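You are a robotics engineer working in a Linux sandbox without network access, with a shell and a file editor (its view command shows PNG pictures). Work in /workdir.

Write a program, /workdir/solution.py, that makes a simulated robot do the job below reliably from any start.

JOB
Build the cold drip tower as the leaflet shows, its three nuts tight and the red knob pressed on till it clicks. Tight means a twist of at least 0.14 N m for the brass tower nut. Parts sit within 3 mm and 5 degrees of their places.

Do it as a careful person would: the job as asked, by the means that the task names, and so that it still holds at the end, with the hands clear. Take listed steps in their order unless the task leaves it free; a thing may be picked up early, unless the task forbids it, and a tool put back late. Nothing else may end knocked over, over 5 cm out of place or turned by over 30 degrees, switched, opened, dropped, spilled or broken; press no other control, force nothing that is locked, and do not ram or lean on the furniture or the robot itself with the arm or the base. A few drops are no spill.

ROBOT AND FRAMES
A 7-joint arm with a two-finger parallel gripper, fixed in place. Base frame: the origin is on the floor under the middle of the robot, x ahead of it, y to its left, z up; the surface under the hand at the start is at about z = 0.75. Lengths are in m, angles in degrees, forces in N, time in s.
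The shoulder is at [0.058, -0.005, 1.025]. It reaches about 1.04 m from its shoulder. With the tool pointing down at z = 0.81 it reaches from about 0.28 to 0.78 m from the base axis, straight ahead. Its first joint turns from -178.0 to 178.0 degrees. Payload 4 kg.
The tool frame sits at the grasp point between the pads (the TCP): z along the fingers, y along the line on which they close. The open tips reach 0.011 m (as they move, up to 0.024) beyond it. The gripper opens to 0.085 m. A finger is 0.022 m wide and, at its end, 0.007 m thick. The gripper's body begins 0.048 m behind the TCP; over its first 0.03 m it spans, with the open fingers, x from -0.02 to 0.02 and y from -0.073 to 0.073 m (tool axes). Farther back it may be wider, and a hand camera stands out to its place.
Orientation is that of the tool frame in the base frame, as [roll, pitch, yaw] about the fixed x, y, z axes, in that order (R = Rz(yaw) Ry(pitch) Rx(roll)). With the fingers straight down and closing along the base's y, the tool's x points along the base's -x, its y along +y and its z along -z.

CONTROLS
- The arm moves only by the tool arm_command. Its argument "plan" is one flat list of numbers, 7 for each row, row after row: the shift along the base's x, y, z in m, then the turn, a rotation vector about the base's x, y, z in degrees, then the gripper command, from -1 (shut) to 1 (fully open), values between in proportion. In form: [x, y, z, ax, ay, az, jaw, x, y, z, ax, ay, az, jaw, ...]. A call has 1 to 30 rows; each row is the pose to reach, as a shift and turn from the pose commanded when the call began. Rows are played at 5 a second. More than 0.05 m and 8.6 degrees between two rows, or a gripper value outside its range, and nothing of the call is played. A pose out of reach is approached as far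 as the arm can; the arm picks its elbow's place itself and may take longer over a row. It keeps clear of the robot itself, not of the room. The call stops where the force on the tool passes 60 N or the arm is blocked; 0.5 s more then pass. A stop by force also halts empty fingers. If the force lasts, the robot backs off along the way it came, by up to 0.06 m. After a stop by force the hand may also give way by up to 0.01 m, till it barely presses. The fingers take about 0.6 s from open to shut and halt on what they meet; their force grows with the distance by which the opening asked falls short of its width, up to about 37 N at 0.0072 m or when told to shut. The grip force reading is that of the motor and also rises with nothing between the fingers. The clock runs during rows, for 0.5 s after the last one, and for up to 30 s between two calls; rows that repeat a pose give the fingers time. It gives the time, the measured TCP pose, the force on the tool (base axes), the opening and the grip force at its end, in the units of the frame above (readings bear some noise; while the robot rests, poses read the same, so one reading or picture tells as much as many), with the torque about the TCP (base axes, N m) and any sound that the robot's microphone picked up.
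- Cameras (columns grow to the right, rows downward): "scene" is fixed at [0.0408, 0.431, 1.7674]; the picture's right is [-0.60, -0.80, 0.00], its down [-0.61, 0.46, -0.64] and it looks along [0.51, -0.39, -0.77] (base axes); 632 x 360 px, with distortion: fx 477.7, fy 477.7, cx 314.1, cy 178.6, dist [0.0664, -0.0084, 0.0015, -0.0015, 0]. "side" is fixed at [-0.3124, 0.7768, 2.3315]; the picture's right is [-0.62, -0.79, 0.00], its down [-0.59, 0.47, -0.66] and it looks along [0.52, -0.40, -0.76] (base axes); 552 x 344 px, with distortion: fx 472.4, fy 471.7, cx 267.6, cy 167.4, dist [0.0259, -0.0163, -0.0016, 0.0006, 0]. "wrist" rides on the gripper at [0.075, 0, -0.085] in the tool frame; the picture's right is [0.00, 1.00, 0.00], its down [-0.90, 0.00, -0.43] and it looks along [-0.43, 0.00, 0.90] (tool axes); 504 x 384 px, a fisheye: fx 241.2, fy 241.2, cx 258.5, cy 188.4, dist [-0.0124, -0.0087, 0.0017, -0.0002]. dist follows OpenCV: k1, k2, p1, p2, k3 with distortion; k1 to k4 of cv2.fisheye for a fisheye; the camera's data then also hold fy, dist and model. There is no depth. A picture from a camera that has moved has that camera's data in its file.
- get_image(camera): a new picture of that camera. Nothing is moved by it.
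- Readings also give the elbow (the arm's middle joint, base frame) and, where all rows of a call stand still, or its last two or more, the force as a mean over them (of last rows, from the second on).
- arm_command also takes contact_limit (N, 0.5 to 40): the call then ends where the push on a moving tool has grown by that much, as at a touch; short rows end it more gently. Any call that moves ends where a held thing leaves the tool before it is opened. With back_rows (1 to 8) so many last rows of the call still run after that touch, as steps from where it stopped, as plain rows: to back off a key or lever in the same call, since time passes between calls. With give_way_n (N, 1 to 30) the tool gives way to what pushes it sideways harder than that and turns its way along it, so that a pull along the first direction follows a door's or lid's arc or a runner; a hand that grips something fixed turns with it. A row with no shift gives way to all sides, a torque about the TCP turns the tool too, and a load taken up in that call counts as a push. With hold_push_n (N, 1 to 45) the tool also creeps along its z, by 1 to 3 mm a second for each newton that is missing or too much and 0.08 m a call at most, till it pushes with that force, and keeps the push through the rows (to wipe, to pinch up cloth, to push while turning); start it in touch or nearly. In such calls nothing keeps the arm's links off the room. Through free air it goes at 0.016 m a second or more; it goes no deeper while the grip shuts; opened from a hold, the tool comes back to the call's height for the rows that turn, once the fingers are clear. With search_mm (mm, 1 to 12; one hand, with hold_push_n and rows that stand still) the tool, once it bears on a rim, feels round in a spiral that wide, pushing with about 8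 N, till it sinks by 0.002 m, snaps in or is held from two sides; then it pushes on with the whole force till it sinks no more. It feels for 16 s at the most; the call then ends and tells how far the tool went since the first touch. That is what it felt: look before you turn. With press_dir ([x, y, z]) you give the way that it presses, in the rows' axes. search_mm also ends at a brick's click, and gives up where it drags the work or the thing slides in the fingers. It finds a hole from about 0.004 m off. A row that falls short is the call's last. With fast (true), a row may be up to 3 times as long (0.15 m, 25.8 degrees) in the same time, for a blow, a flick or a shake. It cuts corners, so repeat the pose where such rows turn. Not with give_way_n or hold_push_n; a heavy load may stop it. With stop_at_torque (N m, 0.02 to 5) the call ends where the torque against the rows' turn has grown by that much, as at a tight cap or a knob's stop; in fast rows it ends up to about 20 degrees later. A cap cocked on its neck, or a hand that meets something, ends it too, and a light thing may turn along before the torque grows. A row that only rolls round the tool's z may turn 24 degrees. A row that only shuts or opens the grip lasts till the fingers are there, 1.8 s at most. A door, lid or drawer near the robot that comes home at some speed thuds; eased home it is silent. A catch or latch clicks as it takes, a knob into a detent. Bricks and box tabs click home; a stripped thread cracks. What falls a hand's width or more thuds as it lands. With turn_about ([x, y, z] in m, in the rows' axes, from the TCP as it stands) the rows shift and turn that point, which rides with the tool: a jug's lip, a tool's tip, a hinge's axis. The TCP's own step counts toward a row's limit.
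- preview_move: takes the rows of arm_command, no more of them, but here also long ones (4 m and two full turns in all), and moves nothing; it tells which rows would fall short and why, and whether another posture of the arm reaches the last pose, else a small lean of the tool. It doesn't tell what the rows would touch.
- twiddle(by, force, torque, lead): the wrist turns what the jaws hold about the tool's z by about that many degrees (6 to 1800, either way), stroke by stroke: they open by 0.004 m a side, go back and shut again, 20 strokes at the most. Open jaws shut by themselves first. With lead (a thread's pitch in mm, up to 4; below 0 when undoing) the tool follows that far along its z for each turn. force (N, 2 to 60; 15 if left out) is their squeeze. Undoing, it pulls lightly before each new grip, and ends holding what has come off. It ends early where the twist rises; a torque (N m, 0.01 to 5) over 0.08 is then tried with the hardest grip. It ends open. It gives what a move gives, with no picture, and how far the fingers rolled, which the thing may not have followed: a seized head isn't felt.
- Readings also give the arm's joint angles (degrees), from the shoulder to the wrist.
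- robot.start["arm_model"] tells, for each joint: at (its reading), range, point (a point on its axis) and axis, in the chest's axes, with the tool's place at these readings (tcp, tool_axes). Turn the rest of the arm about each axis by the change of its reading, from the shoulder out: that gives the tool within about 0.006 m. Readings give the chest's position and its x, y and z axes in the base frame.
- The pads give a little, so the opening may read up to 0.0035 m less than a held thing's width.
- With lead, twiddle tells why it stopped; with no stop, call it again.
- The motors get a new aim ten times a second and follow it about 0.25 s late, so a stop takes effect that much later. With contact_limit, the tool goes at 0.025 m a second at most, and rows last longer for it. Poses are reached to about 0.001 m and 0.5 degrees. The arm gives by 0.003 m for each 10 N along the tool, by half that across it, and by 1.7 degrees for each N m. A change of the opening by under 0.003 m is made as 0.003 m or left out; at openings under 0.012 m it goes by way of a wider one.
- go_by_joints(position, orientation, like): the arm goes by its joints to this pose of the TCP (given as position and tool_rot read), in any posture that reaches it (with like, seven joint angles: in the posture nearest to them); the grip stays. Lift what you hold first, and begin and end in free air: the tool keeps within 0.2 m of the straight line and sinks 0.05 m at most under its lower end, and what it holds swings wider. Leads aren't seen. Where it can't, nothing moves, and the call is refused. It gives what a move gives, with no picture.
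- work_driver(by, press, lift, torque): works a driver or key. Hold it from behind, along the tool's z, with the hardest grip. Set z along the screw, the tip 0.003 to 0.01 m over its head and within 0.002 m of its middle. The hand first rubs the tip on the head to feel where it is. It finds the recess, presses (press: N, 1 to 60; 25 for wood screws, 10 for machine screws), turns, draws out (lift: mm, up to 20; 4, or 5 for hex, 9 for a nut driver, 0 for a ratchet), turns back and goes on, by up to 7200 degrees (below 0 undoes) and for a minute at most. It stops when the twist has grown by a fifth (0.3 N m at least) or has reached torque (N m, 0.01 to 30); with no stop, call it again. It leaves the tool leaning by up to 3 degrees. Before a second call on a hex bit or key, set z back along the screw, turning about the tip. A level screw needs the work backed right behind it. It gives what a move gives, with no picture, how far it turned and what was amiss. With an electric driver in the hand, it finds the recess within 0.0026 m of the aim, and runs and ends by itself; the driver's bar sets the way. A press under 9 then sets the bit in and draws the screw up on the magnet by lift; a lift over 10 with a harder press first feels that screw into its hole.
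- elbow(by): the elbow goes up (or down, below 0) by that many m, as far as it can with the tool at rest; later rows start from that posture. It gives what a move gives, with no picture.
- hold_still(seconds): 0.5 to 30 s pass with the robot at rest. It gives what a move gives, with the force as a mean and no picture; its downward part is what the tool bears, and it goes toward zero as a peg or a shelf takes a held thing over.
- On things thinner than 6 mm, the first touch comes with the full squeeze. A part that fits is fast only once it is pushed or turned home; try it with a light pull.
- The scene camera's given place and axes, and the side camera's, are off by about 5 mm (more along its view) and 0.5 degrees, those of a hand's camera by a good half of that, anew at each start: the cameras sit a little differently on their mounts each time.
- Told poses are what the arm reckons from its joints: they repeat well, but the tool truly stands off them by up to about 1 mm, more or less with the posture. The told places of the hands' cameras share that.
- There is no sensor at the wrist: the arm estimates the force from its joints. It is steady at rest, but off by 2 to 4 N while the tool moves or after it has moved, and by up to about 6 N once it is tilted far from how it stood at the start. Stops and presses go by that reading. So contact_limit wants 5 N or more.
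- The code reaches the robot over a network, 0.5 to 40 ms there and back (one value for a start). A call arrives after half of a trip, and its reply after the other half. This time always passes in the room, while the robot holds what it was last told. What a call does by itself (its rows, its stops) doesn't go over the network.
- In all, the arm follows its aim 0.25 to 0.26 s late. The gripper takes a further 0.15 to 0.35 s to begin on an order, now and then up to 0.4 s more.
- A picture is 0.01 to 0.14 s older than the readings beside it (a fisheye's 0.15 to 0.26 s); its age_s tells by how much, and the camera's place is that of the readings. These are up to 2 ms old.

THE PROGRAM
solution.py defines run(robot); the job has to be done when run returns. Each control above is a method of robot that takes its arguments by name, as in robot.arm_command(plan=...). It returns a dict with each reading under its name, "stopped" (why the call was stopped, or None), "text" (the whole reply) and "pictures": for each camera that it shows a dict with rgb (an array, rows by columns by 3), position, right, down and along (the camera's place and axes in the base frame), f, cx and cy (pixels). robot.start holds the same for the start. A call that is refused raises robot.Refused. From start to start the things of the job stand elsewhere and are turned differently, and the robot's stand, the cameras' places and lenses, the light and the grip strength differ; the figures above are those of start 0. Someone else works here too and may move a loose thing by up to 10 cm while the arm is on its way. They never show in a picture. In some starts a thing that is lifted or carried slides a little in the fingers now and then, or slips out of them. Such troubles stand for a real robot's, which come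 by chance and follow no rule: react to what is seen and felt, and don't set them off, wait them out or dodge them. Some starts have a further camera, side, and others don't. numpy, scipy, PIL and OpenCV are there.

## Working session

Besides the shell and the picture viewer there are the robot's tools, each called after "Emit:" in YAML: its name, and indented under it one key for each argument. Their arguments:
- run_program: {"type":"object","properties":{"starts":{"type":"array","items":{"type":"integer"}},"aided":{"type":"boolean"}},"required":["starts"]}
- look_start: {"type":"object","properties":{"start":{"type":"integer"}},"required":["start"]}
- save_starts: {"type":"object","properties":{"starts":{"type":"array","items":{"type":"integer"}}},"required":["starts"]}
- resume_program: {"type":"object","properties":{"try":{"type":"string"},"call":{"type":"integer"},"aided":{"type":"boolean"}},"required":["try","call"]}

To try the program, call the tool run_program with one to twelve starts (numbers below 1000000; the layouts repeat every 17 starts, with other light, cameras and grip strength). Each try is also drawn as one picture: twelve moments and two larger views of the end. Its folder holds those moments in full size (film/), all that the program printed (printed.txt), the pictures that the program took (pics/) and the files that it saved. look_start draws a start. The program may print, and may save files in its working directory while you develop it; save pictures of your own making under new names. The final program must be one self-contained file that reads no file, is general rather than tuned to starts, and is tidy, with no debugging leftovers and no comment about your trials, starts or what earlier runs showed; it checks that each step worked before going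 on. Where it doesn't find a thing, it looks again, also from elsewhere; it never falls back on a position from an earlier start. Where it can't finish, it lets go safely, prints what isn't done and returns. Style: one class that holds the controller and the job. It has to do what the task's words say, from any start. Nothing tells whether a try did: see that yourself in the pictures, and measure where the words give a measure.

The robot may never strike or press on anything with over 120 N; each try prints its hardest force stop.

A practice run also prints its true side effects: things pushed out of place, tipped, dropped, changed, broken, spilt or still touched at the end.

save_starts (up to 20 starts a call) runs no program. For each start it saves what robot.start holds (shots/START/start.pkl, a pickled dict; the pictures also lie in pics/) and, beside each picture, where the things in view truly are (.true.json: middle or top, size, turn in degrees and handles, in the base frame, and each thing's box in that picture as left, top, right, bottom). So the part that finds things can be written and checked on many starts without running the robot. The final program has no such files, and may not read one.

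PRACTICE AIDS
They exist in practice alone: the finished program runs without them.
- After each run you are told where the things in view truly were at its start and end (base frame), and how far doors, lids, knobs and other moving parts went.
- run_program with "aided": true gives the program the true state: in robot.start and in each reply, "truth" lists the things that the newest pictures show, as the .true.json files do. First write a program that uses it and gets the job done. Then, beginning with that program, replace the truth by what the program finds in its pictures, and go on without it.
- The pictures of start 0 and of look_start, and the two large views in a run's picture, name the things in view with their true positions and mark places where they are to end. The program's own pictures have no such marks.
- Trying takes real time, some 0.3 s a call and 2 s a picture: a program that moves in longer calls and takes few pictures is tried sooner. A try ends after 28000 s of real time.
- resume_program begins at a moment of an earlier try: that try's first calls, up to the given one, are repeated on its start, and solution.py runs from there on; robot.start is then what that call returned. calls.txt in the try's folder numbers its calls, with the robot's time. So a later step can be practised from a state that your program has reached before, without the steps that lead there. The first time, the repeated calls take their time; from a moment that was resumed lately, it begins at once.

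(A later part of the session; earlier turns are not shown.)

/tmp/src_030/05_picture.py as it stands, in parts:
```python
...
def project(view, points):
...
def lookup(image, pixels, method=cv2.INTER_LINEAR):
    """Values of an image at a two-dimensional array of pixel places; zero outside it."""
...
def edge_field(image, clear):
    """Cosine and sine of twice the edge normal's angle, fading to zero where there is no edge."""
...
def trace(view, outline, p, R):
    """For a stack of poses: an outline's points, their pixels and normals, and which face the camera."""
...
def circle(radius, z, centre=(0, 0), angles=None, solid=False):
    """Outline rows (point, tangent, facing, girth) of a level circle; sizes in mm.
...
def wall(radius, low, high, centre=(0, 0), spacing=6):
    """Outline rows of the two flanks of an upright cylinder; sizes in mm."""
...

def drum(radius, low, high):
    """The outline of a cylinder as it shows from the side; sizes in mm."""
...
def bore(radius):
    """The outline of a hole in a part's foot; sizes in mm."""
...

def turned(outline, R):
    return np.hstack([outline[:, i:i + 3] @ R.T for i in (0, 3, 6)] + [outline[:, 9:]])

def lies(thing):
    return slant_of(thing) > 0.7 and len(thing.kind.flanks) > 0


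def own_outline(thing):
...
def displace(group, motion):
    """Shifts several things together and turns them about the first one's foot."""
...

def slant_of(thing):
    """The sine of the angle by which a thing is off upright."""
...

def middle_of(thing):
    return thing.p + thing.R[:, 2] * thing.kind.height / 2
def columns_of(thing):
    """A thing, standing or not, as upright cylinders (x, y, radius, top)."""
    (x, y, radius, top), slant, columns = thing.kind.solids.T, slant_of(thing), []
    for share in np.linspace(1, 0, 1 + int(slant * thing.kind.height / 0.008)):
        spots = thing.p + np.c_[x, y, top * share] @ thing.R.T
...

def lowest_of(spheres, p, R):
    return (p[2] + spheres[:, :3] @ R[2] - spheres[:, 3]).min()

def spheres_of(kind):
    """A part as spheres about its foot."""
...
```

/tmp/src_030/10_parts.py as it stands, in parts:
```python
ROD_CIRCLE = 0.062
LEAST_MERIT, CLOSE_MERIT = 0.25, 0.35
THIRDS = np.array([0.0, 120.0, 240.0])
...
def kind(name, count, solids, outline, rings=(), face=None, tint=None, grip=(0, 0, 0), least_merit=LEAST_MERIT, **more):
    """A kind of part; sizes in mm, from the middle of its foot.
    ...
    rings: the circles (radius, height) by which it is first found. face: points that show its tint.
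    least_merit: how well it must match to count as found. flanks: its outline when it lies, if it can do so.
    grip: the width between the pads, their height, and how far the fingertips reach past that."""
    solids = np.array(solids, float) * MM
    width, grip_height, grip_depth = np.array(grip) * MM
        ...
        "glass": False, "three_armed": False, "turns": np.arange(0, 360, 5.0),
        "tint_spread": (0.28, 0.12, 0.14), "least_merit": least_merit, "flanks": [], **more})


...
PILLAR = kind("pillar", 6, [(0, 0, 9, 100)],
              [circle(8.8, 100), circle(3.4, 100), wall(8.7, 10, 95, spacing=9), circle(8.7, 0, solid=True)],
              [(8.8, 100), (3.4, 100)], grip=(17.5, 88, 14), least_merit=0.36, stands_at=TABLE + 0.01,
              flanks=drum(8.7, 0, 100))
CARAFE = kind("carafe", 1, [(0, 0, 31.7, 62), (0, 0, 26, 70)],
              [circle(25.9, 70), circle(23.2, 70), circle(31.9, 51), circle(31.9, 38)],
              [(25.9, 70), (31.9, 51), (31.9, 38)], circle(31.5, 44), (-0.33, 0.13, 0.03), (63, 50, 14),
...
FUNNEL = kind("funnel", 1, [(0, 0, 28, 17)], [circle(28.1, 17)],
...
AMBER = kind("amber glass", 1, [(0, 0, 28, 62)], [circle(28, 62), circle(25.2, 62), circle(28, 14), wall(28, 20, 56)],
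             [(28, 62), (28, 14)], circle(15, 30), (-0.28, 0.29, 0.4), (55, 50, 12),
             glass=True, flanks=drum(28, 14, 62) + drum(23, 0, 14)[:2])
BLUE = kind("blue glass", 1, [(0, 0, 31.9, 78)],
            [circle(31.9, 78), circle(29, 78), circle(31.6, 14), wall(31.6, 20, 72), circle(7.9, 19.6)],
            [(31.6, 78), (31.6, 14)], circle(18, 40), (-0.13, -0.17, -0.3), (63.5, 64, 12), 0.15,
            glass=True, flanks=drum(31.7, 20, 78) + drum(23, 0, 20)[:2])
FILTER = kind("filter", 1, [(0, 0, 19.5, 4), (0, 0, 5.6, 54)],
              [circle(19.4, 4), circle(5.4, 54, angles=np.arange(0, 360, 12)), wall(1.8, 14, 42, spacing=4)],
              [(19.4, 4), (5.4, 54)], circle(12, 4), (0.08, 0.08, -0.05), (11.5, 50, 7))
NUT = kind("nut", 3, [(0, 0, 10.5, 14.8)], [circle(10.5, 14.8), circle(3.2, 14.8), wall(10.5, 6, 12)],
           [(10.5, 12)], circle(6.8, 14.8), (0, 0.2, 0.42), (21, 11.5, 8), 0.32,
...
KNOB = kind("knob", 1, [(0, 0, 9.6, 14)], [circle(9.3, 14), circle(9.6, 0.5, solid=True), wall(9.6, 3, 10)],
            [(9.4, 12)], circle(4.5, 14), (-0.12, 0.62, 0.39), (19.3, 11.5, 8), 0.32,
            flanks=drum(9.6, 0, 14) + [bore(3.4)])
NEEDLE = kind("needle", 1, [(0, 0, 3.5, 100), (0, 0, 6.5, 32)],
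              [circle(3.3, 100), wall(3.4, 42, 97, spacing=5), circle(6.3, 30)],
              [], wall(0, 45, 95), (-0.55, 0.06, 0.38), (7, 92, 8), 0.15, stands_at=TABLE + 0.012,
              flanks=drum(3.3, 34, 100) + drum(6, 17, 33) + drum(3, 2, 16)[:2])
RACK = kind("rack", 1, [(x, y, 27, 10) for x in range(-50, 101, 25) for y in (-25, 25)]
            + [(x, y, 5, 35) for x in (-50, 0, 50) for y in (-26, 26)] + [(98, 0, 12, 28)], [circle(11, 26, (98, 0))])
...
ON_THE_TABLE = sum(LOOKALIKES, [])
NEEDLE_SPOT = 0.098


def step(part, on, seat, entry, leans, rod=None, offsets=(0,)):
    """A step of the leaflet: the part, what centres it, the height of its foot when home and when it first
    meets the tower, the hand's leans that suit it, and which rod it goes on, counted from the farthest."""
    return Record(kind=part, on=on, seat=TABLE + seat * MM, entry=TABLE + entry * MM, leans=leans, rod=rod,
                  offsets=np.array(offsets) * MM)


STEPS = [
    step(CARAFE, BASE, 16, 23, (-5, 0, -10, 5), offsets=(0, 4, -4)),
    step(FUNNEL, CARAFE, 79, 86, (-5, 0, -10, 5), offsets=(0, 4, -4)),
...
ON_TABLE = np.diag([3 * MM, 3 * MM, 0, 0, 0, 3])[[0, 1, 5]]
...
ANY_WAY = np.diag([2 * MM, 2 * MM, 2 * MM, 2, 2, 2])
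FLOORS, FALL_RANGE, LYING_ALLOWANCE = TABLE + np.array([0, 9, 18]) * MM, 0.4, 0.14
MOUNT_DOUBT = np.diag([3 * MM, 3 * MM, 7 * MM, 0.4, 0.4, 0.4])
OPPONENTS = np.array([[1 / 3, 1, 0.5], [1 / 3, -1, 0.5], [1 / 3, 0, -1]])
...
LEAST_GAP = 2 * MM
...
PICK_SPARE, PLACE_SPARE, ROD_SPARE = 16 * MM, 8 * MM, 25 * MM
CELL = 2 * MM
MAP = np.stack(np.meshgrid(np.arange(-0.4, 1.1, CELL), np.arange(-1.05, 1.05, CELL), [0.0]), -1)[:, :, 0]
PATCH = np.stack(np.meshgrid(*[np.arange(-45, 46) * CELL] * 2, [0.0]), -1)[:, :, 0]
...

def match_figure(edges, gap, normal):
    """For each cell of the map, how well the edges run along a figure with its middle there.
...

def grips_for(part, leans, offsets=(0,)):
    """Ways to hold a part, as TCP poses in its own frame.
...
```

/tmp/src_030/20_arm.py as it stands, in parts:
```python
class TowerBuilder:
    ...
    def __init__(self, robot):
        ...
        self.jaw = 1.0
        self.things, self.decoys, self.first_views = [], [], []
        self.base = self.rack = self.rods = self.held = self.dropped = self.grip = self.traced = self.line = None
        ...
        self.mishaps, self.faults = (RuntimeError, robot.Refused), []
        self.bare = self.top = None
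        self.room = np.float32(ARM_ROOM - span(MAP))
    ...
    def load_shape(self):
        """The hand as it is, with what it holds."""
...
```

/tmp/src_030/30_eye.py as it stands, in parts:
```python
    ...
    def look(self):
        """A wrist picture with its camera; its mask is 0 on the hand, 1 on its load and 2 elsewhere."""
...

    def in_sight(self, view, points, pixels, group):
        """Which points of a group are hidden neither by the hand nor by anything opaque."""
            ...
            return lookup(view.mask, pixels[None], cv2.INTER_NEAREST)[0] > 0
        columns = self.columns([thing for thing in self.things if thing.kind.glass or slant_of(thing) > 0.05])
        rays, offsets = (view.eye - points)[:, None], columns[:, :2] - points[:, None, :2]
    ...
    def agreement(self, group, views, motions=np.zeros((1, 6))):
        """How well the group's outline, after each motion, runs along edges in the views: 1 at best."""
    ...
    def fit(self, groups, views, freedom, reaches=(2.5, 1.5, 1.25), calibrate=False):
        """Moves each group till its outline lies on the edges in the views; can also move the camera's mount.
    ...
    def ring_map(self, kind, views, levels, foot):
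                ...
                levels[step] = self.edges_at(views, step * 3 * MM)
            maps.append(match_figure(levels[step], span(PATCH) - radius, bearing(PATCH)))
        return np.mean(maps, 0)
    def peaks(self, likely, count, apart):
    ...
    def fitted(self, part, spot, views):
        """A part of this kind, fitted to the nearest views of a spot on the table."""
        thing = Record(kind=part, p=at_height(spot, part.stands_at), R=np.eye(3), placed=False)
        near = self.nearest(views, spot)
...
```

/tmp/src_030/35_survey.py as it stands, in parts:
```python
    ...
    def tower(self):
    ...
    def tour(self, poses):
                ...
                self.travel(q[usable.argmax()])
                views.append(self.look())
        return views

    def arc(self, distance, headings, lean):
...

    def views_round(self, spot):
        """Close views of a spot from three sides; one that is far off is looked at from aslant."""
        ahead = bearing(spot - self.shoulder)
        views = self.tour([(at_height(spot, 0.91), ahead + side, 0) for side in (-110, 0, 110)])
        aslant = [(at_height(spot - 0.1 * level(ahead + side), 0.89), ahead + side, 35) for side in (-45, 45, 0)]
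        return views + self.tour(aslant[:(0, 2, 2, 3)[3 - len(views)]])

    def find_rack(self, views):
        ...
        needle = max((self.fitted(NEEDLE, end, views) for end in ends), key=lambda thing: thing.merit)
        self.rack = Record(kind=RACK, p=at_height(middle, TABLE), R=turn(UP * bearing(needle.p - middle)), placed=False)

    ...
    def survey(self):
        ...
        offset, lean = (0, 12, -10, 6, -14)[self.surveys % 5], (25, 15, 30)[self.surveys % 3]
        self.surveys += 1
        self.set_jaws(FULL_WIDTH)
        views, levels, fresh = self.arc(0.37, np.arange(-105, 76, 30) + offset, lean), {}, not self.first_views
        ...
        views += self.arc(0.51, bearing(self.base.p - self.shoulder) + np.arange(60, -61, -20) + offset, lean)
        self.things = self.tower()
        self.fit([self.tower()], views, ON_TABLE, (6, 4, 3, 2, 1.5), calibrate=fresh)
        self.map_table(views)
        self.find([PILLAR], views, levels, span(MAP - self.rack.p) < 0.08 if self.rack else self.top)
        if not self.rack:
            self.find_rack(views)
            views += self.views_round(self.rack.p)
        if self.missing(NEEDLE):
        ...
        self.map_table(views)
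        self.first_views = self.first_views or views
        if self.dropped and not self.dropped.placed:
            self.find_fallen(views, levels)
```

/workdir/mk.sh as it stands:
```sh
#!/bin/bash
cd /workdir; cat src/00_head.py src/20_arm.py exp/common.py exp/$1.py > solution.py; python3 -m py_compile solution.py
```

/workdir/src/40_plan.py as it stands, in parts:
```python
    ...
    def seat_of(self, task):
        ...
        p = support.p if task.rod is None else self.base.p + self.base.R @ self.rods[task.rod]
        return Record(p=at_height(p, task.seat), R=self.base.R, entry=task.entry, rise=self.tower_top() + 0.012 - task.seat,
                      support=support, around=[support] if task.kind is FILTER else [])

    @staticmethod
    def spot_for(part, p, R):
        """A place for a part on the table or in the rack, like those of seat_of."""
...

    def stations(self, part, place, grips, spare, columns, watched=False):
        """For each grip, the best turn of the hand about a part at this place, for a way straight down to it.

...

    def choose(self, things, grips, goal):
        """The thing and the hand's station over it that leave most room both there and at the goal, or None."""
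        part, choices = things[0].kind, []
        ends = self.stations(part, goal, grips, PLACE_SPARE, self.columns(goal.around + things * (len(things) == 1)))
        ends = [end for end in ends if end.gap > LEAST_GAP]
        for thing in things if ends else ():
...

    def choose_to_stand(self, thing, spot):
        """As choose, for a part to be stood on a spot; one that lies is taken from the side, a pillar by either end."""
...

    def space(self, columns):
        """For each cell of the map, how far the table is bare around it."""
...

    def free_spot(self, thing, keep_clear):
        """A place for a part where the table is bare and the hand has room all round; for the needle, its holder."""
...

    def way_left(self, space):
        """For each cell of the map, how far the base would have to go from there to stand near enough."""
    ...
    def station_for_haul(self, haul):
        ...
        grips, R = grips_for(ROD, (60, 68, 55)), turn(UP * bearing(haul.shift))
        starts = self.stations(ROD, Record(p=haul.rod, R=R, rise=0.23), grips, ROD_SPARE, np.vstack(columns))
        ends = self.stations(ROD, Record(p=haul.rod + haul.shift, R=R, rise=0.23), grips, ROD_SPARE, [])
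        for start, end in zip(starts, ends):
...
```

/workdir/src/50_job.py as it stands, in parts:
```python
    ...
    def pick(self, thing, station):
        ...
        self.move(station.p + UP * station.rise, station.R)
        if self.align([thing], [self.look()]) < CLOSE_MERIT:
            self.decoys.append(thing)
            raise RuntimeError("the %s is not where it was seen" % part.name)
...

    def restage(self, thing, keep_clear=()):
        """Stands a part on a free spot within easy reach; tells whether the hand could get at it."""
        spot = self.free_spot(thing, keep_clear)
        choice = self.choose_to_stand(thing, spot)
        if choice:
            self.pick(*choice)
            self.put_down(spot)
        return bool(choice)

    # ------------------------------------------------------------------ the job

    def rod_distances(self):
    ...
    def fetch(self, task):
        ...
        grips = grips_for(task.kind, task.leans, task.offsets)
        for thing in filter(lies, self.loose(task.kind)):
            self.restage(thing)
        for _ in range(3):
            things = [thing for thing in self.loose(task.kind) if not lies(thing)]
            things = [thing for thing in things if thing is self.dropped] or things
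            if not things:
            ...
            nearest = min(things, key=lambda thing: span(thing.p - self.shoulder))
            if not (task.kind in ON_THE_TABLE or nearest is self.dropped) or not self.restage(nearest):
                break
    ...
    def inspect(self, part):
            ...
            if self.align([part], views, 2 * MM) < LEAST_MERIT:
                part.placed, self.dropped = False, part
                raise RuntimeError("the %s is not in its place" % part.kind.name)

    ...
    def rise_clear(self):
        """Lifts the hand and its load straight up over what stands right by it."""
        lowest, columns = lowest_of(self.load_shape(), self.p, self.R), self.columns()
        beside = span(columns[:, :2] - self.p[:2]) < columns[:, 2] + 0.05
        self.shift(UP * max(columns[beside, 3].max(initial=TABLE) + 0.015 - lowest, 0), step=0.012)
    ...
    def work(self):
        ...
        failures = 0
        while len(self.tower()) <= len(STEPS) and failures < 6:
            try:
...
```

View /tmp/a.png

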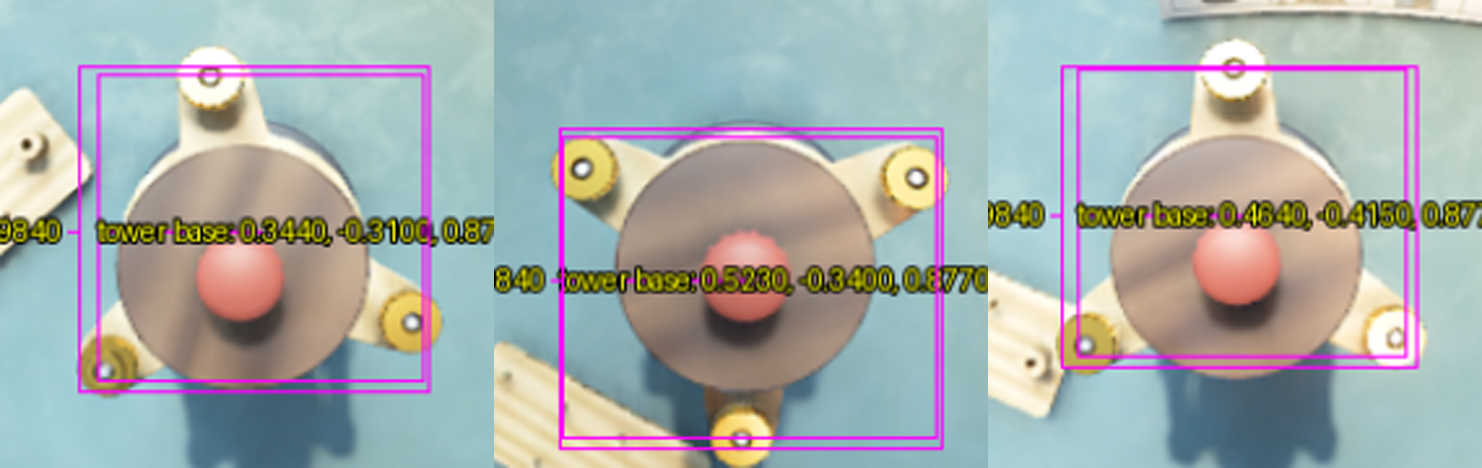

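```bash
cd /workdir && python3 - <<'E'
exec(open('dev/ed.py').read())
P='src/05_picture.py'
between(P,'def drum(','def turned(','''def faced(outline, way):
    """An outline that shows only from a part's top (1) or foot (-1), or from that side as well."""
    return outline + np.r_[np.zeros(6), way * UP, 0]


def drum(radius, low, high):
    """The outline of a cylinder as it shows from any side: its flanks, lower rim and upper rim; sizes in mm."""
    flanks = wall(radius, low + 1, high - 1, spacing=np.clip((high - low) / 25, 1.2, 3))
    return [flanks, faced(circle(radius, low, solid=True), -1), faced(circle(radius, high, solid=True), 1)]


''')
sub(P,'''def lies(thing):
    return slant_of(thing) > 0.7 and len(thing.kind.flanks) > 0
''','''def tilt_of(thing):
    """The angle by which a thing is off upright."""
    return np.degrees(np.arctan2(span(thing.R[:, 2]), thing.R[2, 2]))


def lies(thing):
    return tilt_of(thing) > 35 and len(thing.kind.flanks) > 0
''')
between(P,'def slant_of(','def middle_of(','')
sub(P,'''    (x, y, radius, top), slant, columns = thing.kind.solids.T, slant_of(thing), []
    for share in np.linspace(1, 0, 1 + int(slant * thing.kind.height / 0.008)):''','''    (x, y, radius, top), slant, columns = thing.kind.solids.T, span(thing.R[:, 2]), []
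    for share in np.linspace(1, 0, 1 + lies(thing) + int(slant * thing.kind.height / 0.008)):''')
between(P,'def lowest_of(','def spheres_of(','''def floor_of(thing):
    """The height of a thing's lowest point."""
    rims = np.vstack(thing.kind.flanks or [circle(thing.kind.radius / MM, 0)])
    return thing.p[2] + (rims[:, :3] @ thing.R[2]).min()


''')

P='src/10_parts.py'
sub(P,'''    least_merit: how well it must match to count as found. flanks: its outline when it lies, if it can do so.
    grip: the width between the pads, their height, and how far the fingertips reach past that."""''','''    grip: the width between the pads, their height, and how far the fingertips reach past that.
    least_merit: how well it must match to count as found."""''')
sub(P,'''"least_merit": least_merit, "flanks": [], **more})
''','''"least_merit": least_merit, "flanks": [], "tilts": (), **more})


def may_topple(part, tilts, holds, flanks):
    """Adds to a kind the tilts at which it can lie, the heights at which it is then held, and its outline so."""
    part.tilts, part.holds, part.flanks = tilts, np.array(holds) * MM, flanks


def thing_at(part, p, R=np.eye(3), stray=False):
    """A thing of this kind; a stray one has been found after a fall."""
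    return Record(kind=part, p=p, R=R, placed=False, stray=stray, merit=0)
''')
s=open(P).read()
import re
s=s.replace(''' stands_at=TABLE + 0.01,
              flanks=drum(8.7, 0, 100))''',' stands_at=TABLE + 0.01)')
s=s.replace('''(63, 50, 14),
              glass=True, flanks=drum(31.9, 38, 51) + drum(31.7, 0, 60)[:2] + [circle(25.9, 70)])''','(63, 50, 14), glass=True)')
s=s.replace('''(55, 50, 12),
             glass=True, flanks=drum(28, 14, 62) + drum(23, 0, 14)[:2])''','(55, 50, 12), glass=True)')
s=s.replace(''' 0.15,
            glass=True, flanks=drum(31.7, 20, 78) + drum(23, 0, 20)[:2])''',' 0.15, glass=True)')
s=s.replace(''' 0.32,
           tint_spread=(0.28, 0.12, 0.3), flanks=drum(10.5, 5, 14.8) + drum(6.5, 0, 5)[:2])''',' 0.32, tint_spread=(0.28, 0.12, 0.3))')
s=s.replace(''' 0.32,
            flanks=drum(9.6, 0, 14) + [bore(3.4)])''',' 0.32)')
s=s.replace(''' stands_at=TABLE + 0.012,
              flanks=drum(3.3, 34, 100) + drum(6, 17, 33) + drum(3, 2, 16)[:2])''',' stands_at=TABLE + 0.012)')
assert 'flanks=' not in s
open(P,'w').write(s)
sub(P,'''NEEDLE_SPOT = 0.098
''','''NEEDLE_SPOT = 0.098

may_topple(PILLAR, (90,), (55, 70, 88), drum(8.7, 0, 100))
may_topple(CARAFE, (90,), (40, 50), drum(31.9, 38, 51) + drum(31.7, 0, 60)[:2] + [circle(25.9, 70)])
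may_topple(AMBER, (90,), (40, 50), drum(28, 14, 62) + drum(23, 0, 14)[:2])
may_topple(BLUE, (90,), (50, 64), drum(31.7, 20, 78) + drum(23, 0, 20)[:2])
may_topple(FILTER, (106,), (49,), drum(19.4, 0, 4)[1:] + drum(1.8, 13, 43)[:1] + drum(5.5, 44, 54))
may_topple(NEEDLE, (92,), (55, 72, 92), drum(3.3, 34, 100) + drum(6, 17, 33) + drum(3, 2, 16)[:2])
may_topple(KNOB, (90, 180), (10, 7, 4), drum(9.6, 0, 14) + [faced(circle(3.4, 0), -1)])
may_topple(NUT, (51, 90, 180), (11, 8, 5), drum(10.5, 5, 14.8) + [
    faced(circle(3.2, 14.8), 1), *(faced(rows, -1) for rows in (circle(3.2, 0), *drum(6.5, 0, 5)[:2]))])
''')
sub(P,'''FLOORS, FALL_RANGE, LYING_ALLOWANCE = TABLE + np.array([0, 9, 18]) * MM, 0.4, 0.14
''','''FALL_RANGE, SWEEP_REACH, LYING_ALLOWANCE, LEANING_DOUBT = 0.5, 45, 0.1, 0.06
''')
between(P,'def match_figure(','def grips_for(','''def match_ring(edges, radius):
    """For each cell of the map, how well the edges run along a circle round it."""
    band, angle = np.exp(-((span(PATCH) - radius) / CELL / 0.8) ** 2), np.radians(2 * bearing(PATCH))
    return sum(cv2.filter2D(edges[..., k], -1, band * wave / band.sum())
               for k, wave in enumerate((np.cos(angle), np.sin(angle))))


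def resting(part, spot, floor, tilt, heading):
    """A part that rests on a floor with its middle over a spot, tilted towards this heading."""
    thing = thing_at(part, np.zeros(3), turn(UP * heading) @ turn([0, tilt, 0]), stray=True)
    thing.p = at_height(spot - middle_of(thing), floor - floor_of(thing))
    return thing


def place(p, R, rise, entry=None, support=None, around=(), slack=0.0):
    """A pose for a part's foot, with a free way this high over it.

    entry: the height at which it first meets something. around: the things that it goes into.
    slack: how far short of it the part may be let go."""
    return Record(p=p, R=R, rise=rise, entry=p[2] if entry is None else entry, support=support, around=list(around),
                  slack=slack)


def grips_from_side(thing, spot):
    """Ways to take a part that lies to a spot, with the fingertips just clear of the floor at both ends."""
    part, grips = thing.kind, []
    ends = [(thing, 0), (thing_at(part, spot.p, spot.R), spot.slack)]
    halfway = (tilt_of(thing) + tilt_of(spot)) / 2
    for more, (rank, height) in itertools.product(range(-40, 41, 10), enumerate(part.holds)):
        R, depth = aim(0, halfway + more), part.grip_depth
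        for end, slack in ends:
            lean = np.radians(tilt_of(end) - halfway - more)
            room = end.p[2] + height * end.R[2, 2] - floor_of(end) + slack - 2.5 * MM
            depth = min(depth, (room - 0.011 * abs(np.sin(lean))) / max(np.cos(lean), 0.1))
        if depth > -4 * MM:
            p = UP * height - R[:, 2] * (tip_reach(part.width) - depth)
            grips.append(Record(p=p, R=R, cost=(0.5 * rank + 0.03 * abs(more)) * MM - depth))
    return grips


''')

P='src/20_arm.py'
sub(P,'self.things, self.decoys, self.first_views = [], [], []','self.things, self.decoys, self.first_views, self.overviews, self.before = [], [], [], [], []')
sub(P,'self.bare = self.top = None','self.bare = self.top = self.first_overview = None')

P='src/30_eye.py'
sub(P,'thing.kind.glass or slant_of(thing) > 0.05','thing.kind.glass or tilt_of(thing) > 3')
sub(P,'match_figure(levels[step], span(PATCH) - radius, bearing(PATCH))','match_ring(levels[step], radius)')
sub(P,'thing = Record(kind=part, p=at_height(spot, part.stands_at), R=np.eye(3), placed=False)','thing = thing_at(part, at_height(spot, part.stands_at))')
sub(P,'''    def in_sight(self''','''    def overview(self):
        """The picture of the fixed camera, in logarithms."""
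        picture = self.robot.get_image(camera="scene")["pictures"]["scene"]
        return np.log(cv2.GaussianBlur(np.asarray(picture["rgb"], np.float32), (0, 0), 0.8) + 12)

    def in_sight(self''')

P='src/35_survey.py'
sub(P,'''                views.append(self.look())
''','''                views.append(self.look())
                self.overviews.append(self.overview())
''')
sub(P,'''    def views_round(self, spot):
        """Close views of a spot from three sides; one that is far off is looked at from aslant."""
        ahead = bearing(spot - self.shoulder)
        views = self.tour([(at_height(spot, 0.91), ahead + side, 0) for side in (-110, 0, 110)])
        aslant = [(at_height(spot - 0.1 * level(ahead + side), 0.89), ahead + side, 35) for side in (-45, 45, 0)]
''','''    def views_round(self, spot, height):
        """Close views of a spot from three sides; one that is far off is looked at from aslant."""
        ahead, over = bearing(spot - self.shoulder), at_height(spot, TABLE + height + 0.07)
        views = self.tour([(over, ahead + side, 0) for side in (-110, 0, 110)])
        aslant = [(over - 0.6 * (over[2] - TABLE) * level(ahead + side), ahead + side, 35) for side in (-45, 45, 0)]
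''')
sub(P,'self.views_round(self.rack.p)','self.views_round(self.rack.p, 0.09)')
sub(P,'Record(kind=RACK, p=at_height(middle, TABLE), R=turn(UP * bearing(needle.p - middle)), placed=False)','thing_at(RACK, at_height(middle, TABLE), turn(UP * bearing(needle.p - middle)))')
sub(P,'''        self.surveys += 1
''','''        self.surveys, self.overviews = self.surveys + 1, []
''')
sub(P,'''        self.things = self.tower()
        self.fit([self.tower()], views, ON_TABLE, (6, 4, 3, 2, 1.5), calibrate=fresh)
        self.map_table(views)
        self.find([PILLAR]''','''        self.things = [thing for thing in self.things if thing.placed or thing.stray]
        self.fit([self.tower()], views, ON_TABLE, (6, 4, 3, 2, 1.5), calibrate=fresh)
        self.map_table(views)
        self.find([PILLAR]''')
sub(P,'''        self.first_views = self.first_views or views
        if self.dropped and not self.dropped.placed:
            self.find_fallen(views, levels)''','''        if fresh:
            self.first_views, self.first_overview = views, np.median(self.overviews, 0)
        elif self.before:
            self.find_fallen(np.median(self.overviews, 0))''')

open('src/36_fallen.py','w').write('''

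    # ------------------------------------------------------------------ finding what has fallen

    def changed_places(self, overview):
        """Where the fixed camera's picture differs most from all that it showed before the mishap."""
        change = np.min([np.linalg.norm(overview - other, axis=2) for other in (self.first_overview, *self.before)], 0)
        camera = self.robot.start["pictures"]["scene"]
        rays = (MAP + UP * (TABLE + 0.01) - camera["position"]) @ np.array([camera[k] for k in ("right", "down", "along")]).T
        flat = rays[..., :2] / rays[..., 2:]
        pixels = flat * (1 + camera["dist"][0] * span(flat)[..., None] ** 2) * camera["f"] + (camera["cx"], camera["cy"])
        likely = cv2.GaussianBlur(lookup(np.float32(np.minimum(change, 0.4)), pixels), (0, 0), 4) * self.top
        if self.dropped:
            likely *= np.clip(1.2 - span(MAP - self.dropped.p) / FALL_RANGE, 0.3, 1)
        self.paint(likely, self.columns([self.base, self.rack]), 0, 0)
        self.paint(likely, [(*self.base.p[:2], 0, 0)], 0.04, 0)
        return [MAP[cell] for cell in self.peaks(likely, 4, 0.05)]

    def sweep(self, part, spot, views, floor, tilt):
        """A part that rests at this tilt on this floor, in the place near a spot and with the heading that fit best."""
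        size = int((np.hypot(part.radius, part.height / 2) + 0.012) / MM)
        headings = np.arange(0, 360 if 0 < tilt < 180 else 120 if part.three_armed else 1, 250 // size)
        things = [resting(part, spot, floor, tilt, heading) for heading in headings]
        middle, outline = middle_of(things[0]), own_outline(things[0])
        p, R = np.array([thing.p for thing in things]), np.array([thing.R for thing in things])
        steps = np.arange(-size - SWEEP_REACH, size + SWEEP_REACH + 1) * MM
        plane = middle + np.stack(np.meshgrid(steps, steps, [0.0]), -1)[:, :, 0]
        total, count = np.zeros((len(things), 2 * SWEEP_REACH + 1, 2 * SWEEP_REACH + 1)), np.full(len(things), 6)
        for view in views:
            pixels = project(view, plane)
            field = edge_field(lookup(view.image, pixels), lookup(view.mask, pixels, cv2.INTER_NEAREST) == 2)
            points, _, _, facing = trace(view, outline, p, R)
            rays = np.array([points, points + 0.1 * MM * outline[:, 3:6] @ np.swapaxes(R, 1, 2)]) - view.eye
            here, ahead = view.eye - middle + rays * (middle - view.eye)[2] / rays[..., 2:]
            cells = np.clip(np.round(here / MM).astype(int) + size, 0, 2 * size)
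            waves = level(2 * bearing(ahead - here) + 180)[..., :2] * facing[..., None]
            for i in range(len(things)):
                figure = np.zeros((2 * size + 1, 2 * size + 1, 2), np.float32)
                np.add.at(figure, (cells[i, :, 1], cells[i, :, 0]), waves[i])
                total[i] += cv2.matchTemplate(field, cv2.GaussianBlur(figure, (0, 0), 0.7), cv2.TM_CCORR)
            count += facing.sum(1)
        best, row, column = np.unravel_index((total / count[:, None, None]).argmax(), total.shape)
        things[best].p += np.array([column - SWEEP_REACH, row - SWEEP_REACH, 0]) * MM
        self.fit([[things[best]]], views, ON_TABLE)
        return things[best]

    def leaning(self, thing, views):
        """The same thing fitted at any height and slant, by ever finer trials of chance about its middle."""
        thing, chance = Record(**vars(thing)), np.random.default_rng(0)
        for scale in np.geomspace(3, 0.3, 6):
            motions = np.vstack([np.zeros(6), chance.normal(0, scale, (200, 6)) @ ANY_WAY])
            motions[:, :3] -= np.cross(np.radians(motions[:, 3:]), middle_of(thing) - thing.p)
            displace([thing], motions[self.agreement([thing], views, motions).argmax()])
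        self.fit([[thing]], views, ANY_WAY)
        thing.p = thing.p + UP * max(TABLE - floor_of(thing), 0)
        return thing

    def readings(self, part, spot, views):
        """Each way in which a part may rest near a spot, on the table, the rack or the base, with its merit.

        It counts against a reading if it runs along edges that were there from the first and are not the part's own."""
        floors = [TABLE] + [TABLE + thing.kind.solids[0, 3] for thing in (self.rack, self.base)
                            if span(thing.p - spot) < thing.kind.radius + SWEEP_REACH * MM]
        columns = self.columns()
        for floor, tilt in itertools.product(floors, (0, *part.tilts)):
            flat = self.sweep(part, spot, views, floor, tilt)
            touches = any(np.any(span(columns - own) < columns[:, 2] + own[2]) for own in columns_of(flat))
            for thing in [flat, self.leaning(flat, views)] if touches else [flat] * (floor == TABLE):
                thing.merit = self.merit(thing, views) + LYING_ALLOWANCE * lies(thing) - LEANING_DOUBT * (thing is not flat)
                if not any(start.kind is part and span(start.p - middle_of(thing)) < 0.02 for start in self.first_things):
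                    thing.merit -= 1.5 * max(self.agreement([thing], self.nearest(self.first_views, spot))[0] - 0.2, 0)
                yield thing

    def look_for(self, parts, spot):
        """Looks closely at a spot for any of these parts, and takes note of the likeliest if it is likely enough."""
        views = self.views_round(spot, max(part.height for part in parts))
        found = [thing for part in parts for thing in self.readings(part, spot, views)] if views else []
        found = [thing for thing in found if thing.merit > max(thing.kind.least_merit, FALLEN_MERIT)]
        self.things += sorted(found, key=lambda thing: -thing.merit)[:1]
        return bool(found)

    def find_fallen(self, overview):
        """Looks again at the stray parts, then for those that are missing wherever the table has changed.

        A part that was dropped and seems to stand again may yet turn out to lie."""
        doubtful = [thing for thing in self.things if thing.stray and not thing.placed]
        if self.dropped and self.dropped.kind in ON_THE_TABLE and self.dropped.kind.tilts:
            alike = [thing for thing in self.loose(self.dropped.kind) if not thing.stray]
            doubtful += sorted(alike, key=lambda thing: thing.merit)[:not self.missing(self.dropped.kind)]
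        for thing in doubtful:
            self.forget(thing)
            if not self.look_for([thing.kind], middle_of(thing)) and not thing.stray:
                self.things.append(thing)
        spots = self.changed_places(overview)
        if self.dropped:
            spots.insert(2, middle_of(self.dropped))
        for spot in spots:
            wanted = list(filter(self.missing, [PILLAR, NEEDLE, *ON_THE_TABLE]))
            if wanted:
                self.look_for(wanted, spot)
        if self.dropped and self.missing(self.dropped.kind):
            raise RuntimeError("the %s that fell is not to be seen" % self.dropped.kind.name)
        self.dropped = None
''')
sub('src/10_parts.py','LEAST_MERIT, CLOSE_MERIT = 0.25, 0.35','LEAST_MERIT, CLOSE_MERIT, FALLEN_MERIT = 0.25, 0.35, 0.45')
sub('src/20_arm.py','self.bare = self.top = self.first_overview = None','self.bare = self.top = self.first_overview = self.first_things = None')
sub('src/35_survey.py','''np.median(self.overviews, 0)
        elif''','''np.median(self.overviews, 0)
            self.first_things = [Record(**vars(thing)) for thing in self.things]
        elif''')

P='src/40_plan.py'
sub(P,'''        return Record(p=at_height(p, task.seat), R=self.base.R, entry=task.entry, rise=self.tower_top() + 0.012 - task.seat,
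                      support=support, around=[support] if task.kind is FILTER else [])''','''        return place(at_height(p, task.seat), self.base.R, self.tower_top() + 0.012 - task.seat, task.entry, support,
                     [support] * (task.kind is FILTER))''')
between(P,'    def spot_for(','    def stations(','''    def spot_for(part, p, R, slack=0.0):
        """A place for a part on the table or in the rack."""
        if part.stands_at > TABLE and p[2] > TABLE + 5 * MM and R[2, 2] > 0.99:
            return place(p, R, 0.055, p[2] + 0.028)
        return place(p, R, part.height - part.grip_height + 0.04, slack=slack)

''')
s=open(P).read(); i=s.index('    def stations('); j=s.index('    def choose(')
body=s[i:j].replace('place, grips','spot, grips').replace('place.','spot.').replace('at this place','at this spot').replace('spot.p + turns','spot.p + UP * spot.slack + turns')
open(P,'w').write(s[:i]+body+s[j:])
sub(P,'''        part, choices = things[0].kind, []
        ends = self.stations(part, goal, grips, PLACE_SPARE, self.columns(goal.around + things * (len(things) == 1)))
        ends = [end for end in ends if end.gap > LEAST_GAP]''','''        part, choices, columns = things[0].kind, [], self.columns(goal.around + things * (len(things) == 1))
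        ends = [end for end in self.stations(part, goal, grips, PLACE_SPARE, columns) if end.gap > LEAST_GAP] if grips else []''')
between(P,'    def choose_to_stand(','    def space(','''    def choose_move(self, thing, spot):
        """As choose, for a move to a spot on the table; a part that lies is taken from the side, a pillar by either end."""
        if not lies(thing):
            return self.choose([thing], grips_for(thing.kind, (0, 15, 30, 45)), spot)
        choice = self.choose([thing], grips_from_side(thing, spot), spot)
        if choice or thing.kind is not PILLAR:
            return choice
        thing.p, thing.R = thing.p + thing.R[:, 2] * PILLAR.height, thing.R * [1, -1, -1]
        return self.choose([thing], grips_from_side(thing, spot), spot)

''')
between(P,'    def free_spot(','    def way_left(','''    def spots_for(self, thing, keep_clear):
        """Places for a part where the table is bare and the hand has room all round, the best first.

        The needle stands only in its holder. A part that lies may have to be laid down handier before it is stood up."""
        part, columns = thing.kind, self.columns([thing])
        columns[:, 2] += 0.25 * (columns[:, 3] - TABLE)
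        merit = np.minimum(self.space([*columns, *keep_clear]) - part.radius, 0.06 + 0.04 * lies(thing))
        merit -= 0.4 * np.maximum(np.abs(span(MAP - self.shoulder) - 0.5) - 0.08, 0) + 0.01 * span(MAP - thing.p)
        spot = at_height(MAP[np.unravel_index(merit.argmax(), merit.shape)], TABLE)
        ahead = bearing(spot - self.shoulder)
        R = turn(UP * (bearing(thing.R[:, 0]) + ahead - bearing(thing.p - self.shoulder)))
        poses = [thing_at(part, at_height(self.holder(), part.stands_at) if part is NEEDLE else spot, R)]
        for side in (180, 130, -130, 90, -90) * lies(thing):
            poses.append(resting(part, spot, TABLE, min(part.tilts, key=lambda tilt: abs(tilt - 90)), ahead + side))
        return [self.spot_for(part, pose.p, pose.R, 4 * MM * lies(thing)) for pose in poses]

''')
sub(P,'Record(p=haul.rod, R=R, rise=0.23)','place(haul.rod, R, 0.23)')
sub(P,'Record(p=haul.rod + haul.shift, R=R, rise=0.23)','place(haul.rod + haul.shift, R, 0.23)')

P='src/50_job.py'
sub(P,'''        if self.align([thing], [self.look()]) < CLOSE_MERIT:
''','''        self.before = [self.overviews[-1], self.overview()]
        if self.align([thing], [self.look()]) < (LEAST_MERIT if lies(thing) else CLOSE_MERIT):
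''')
between(P,'    def restage(','    # ------------------------------------------------------------------ the job','''    def restage(self, thing, keep_clear=()):
        """Moves a part to a free spot within easy reach; tells whether the hand could get at it."""
        for spot in self.spots_for(thing, keep_clear):
            choice = self.choose_move(thing, spot)
            if choice:
                self.pick(*choice)
                self.put_down(spot)
                return True
        return False

''')
sub(P,'''        for thing in filter(lies, self.loose(task.kind)):
            self.restage(thing)
''','''        for thing in filter(lies, self.loose(task.kind) * 3):
            self.restage(thing)
''')
sub(P,'things = [thing for thing in things if thing is self.dropped] or things','things = [thing for thing in things if thing.stray] or things')
sub(P,'task.kind in ON_THE_TABLE or nearest is self.dropped','task.kind in ON_THE_TABLE or nearest.stray')
sub(P,'''                part.placed, self.dropped = False, part
''','''                self.forget(part)
                self.dropped = part
''')
sub(P,'''        lowest, columns = lowest_of(self.load_shape(), self.p, self.R), self.columns()
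''','''        spheres, columns = self.load_shape(), self.columns()
        lowest = self.p[2] + (spheres[:, :3] @ self.R[2] - spheres[:, 3]).min()
''')
sub(P,'failures < 6','failures < 9')
E
grep -n "slant_of\|lowest_of\|free_spot\|choose_to_stand\|FLOORS\|match_figure\|lying(" src/*.py dev/devtail.py dev/v.py; ./build.sh && python3 -m pyflakes solution.py 2>&1 | head
```

```text
dev/devtail.py:112:                spot = d.free_spot(Record(**{**vars(things[0]), 'kind': LID}), [(*(d.base.p + d.rng.normal(0, .2, 3))[:2], .1, 0) for _ in range(5)]); R = lying(part, spot.p, TABLE, d.rng.uniform(0, 360))[1]
1644 /workdir/solution.py
python3.13: No module named pyflakes
```

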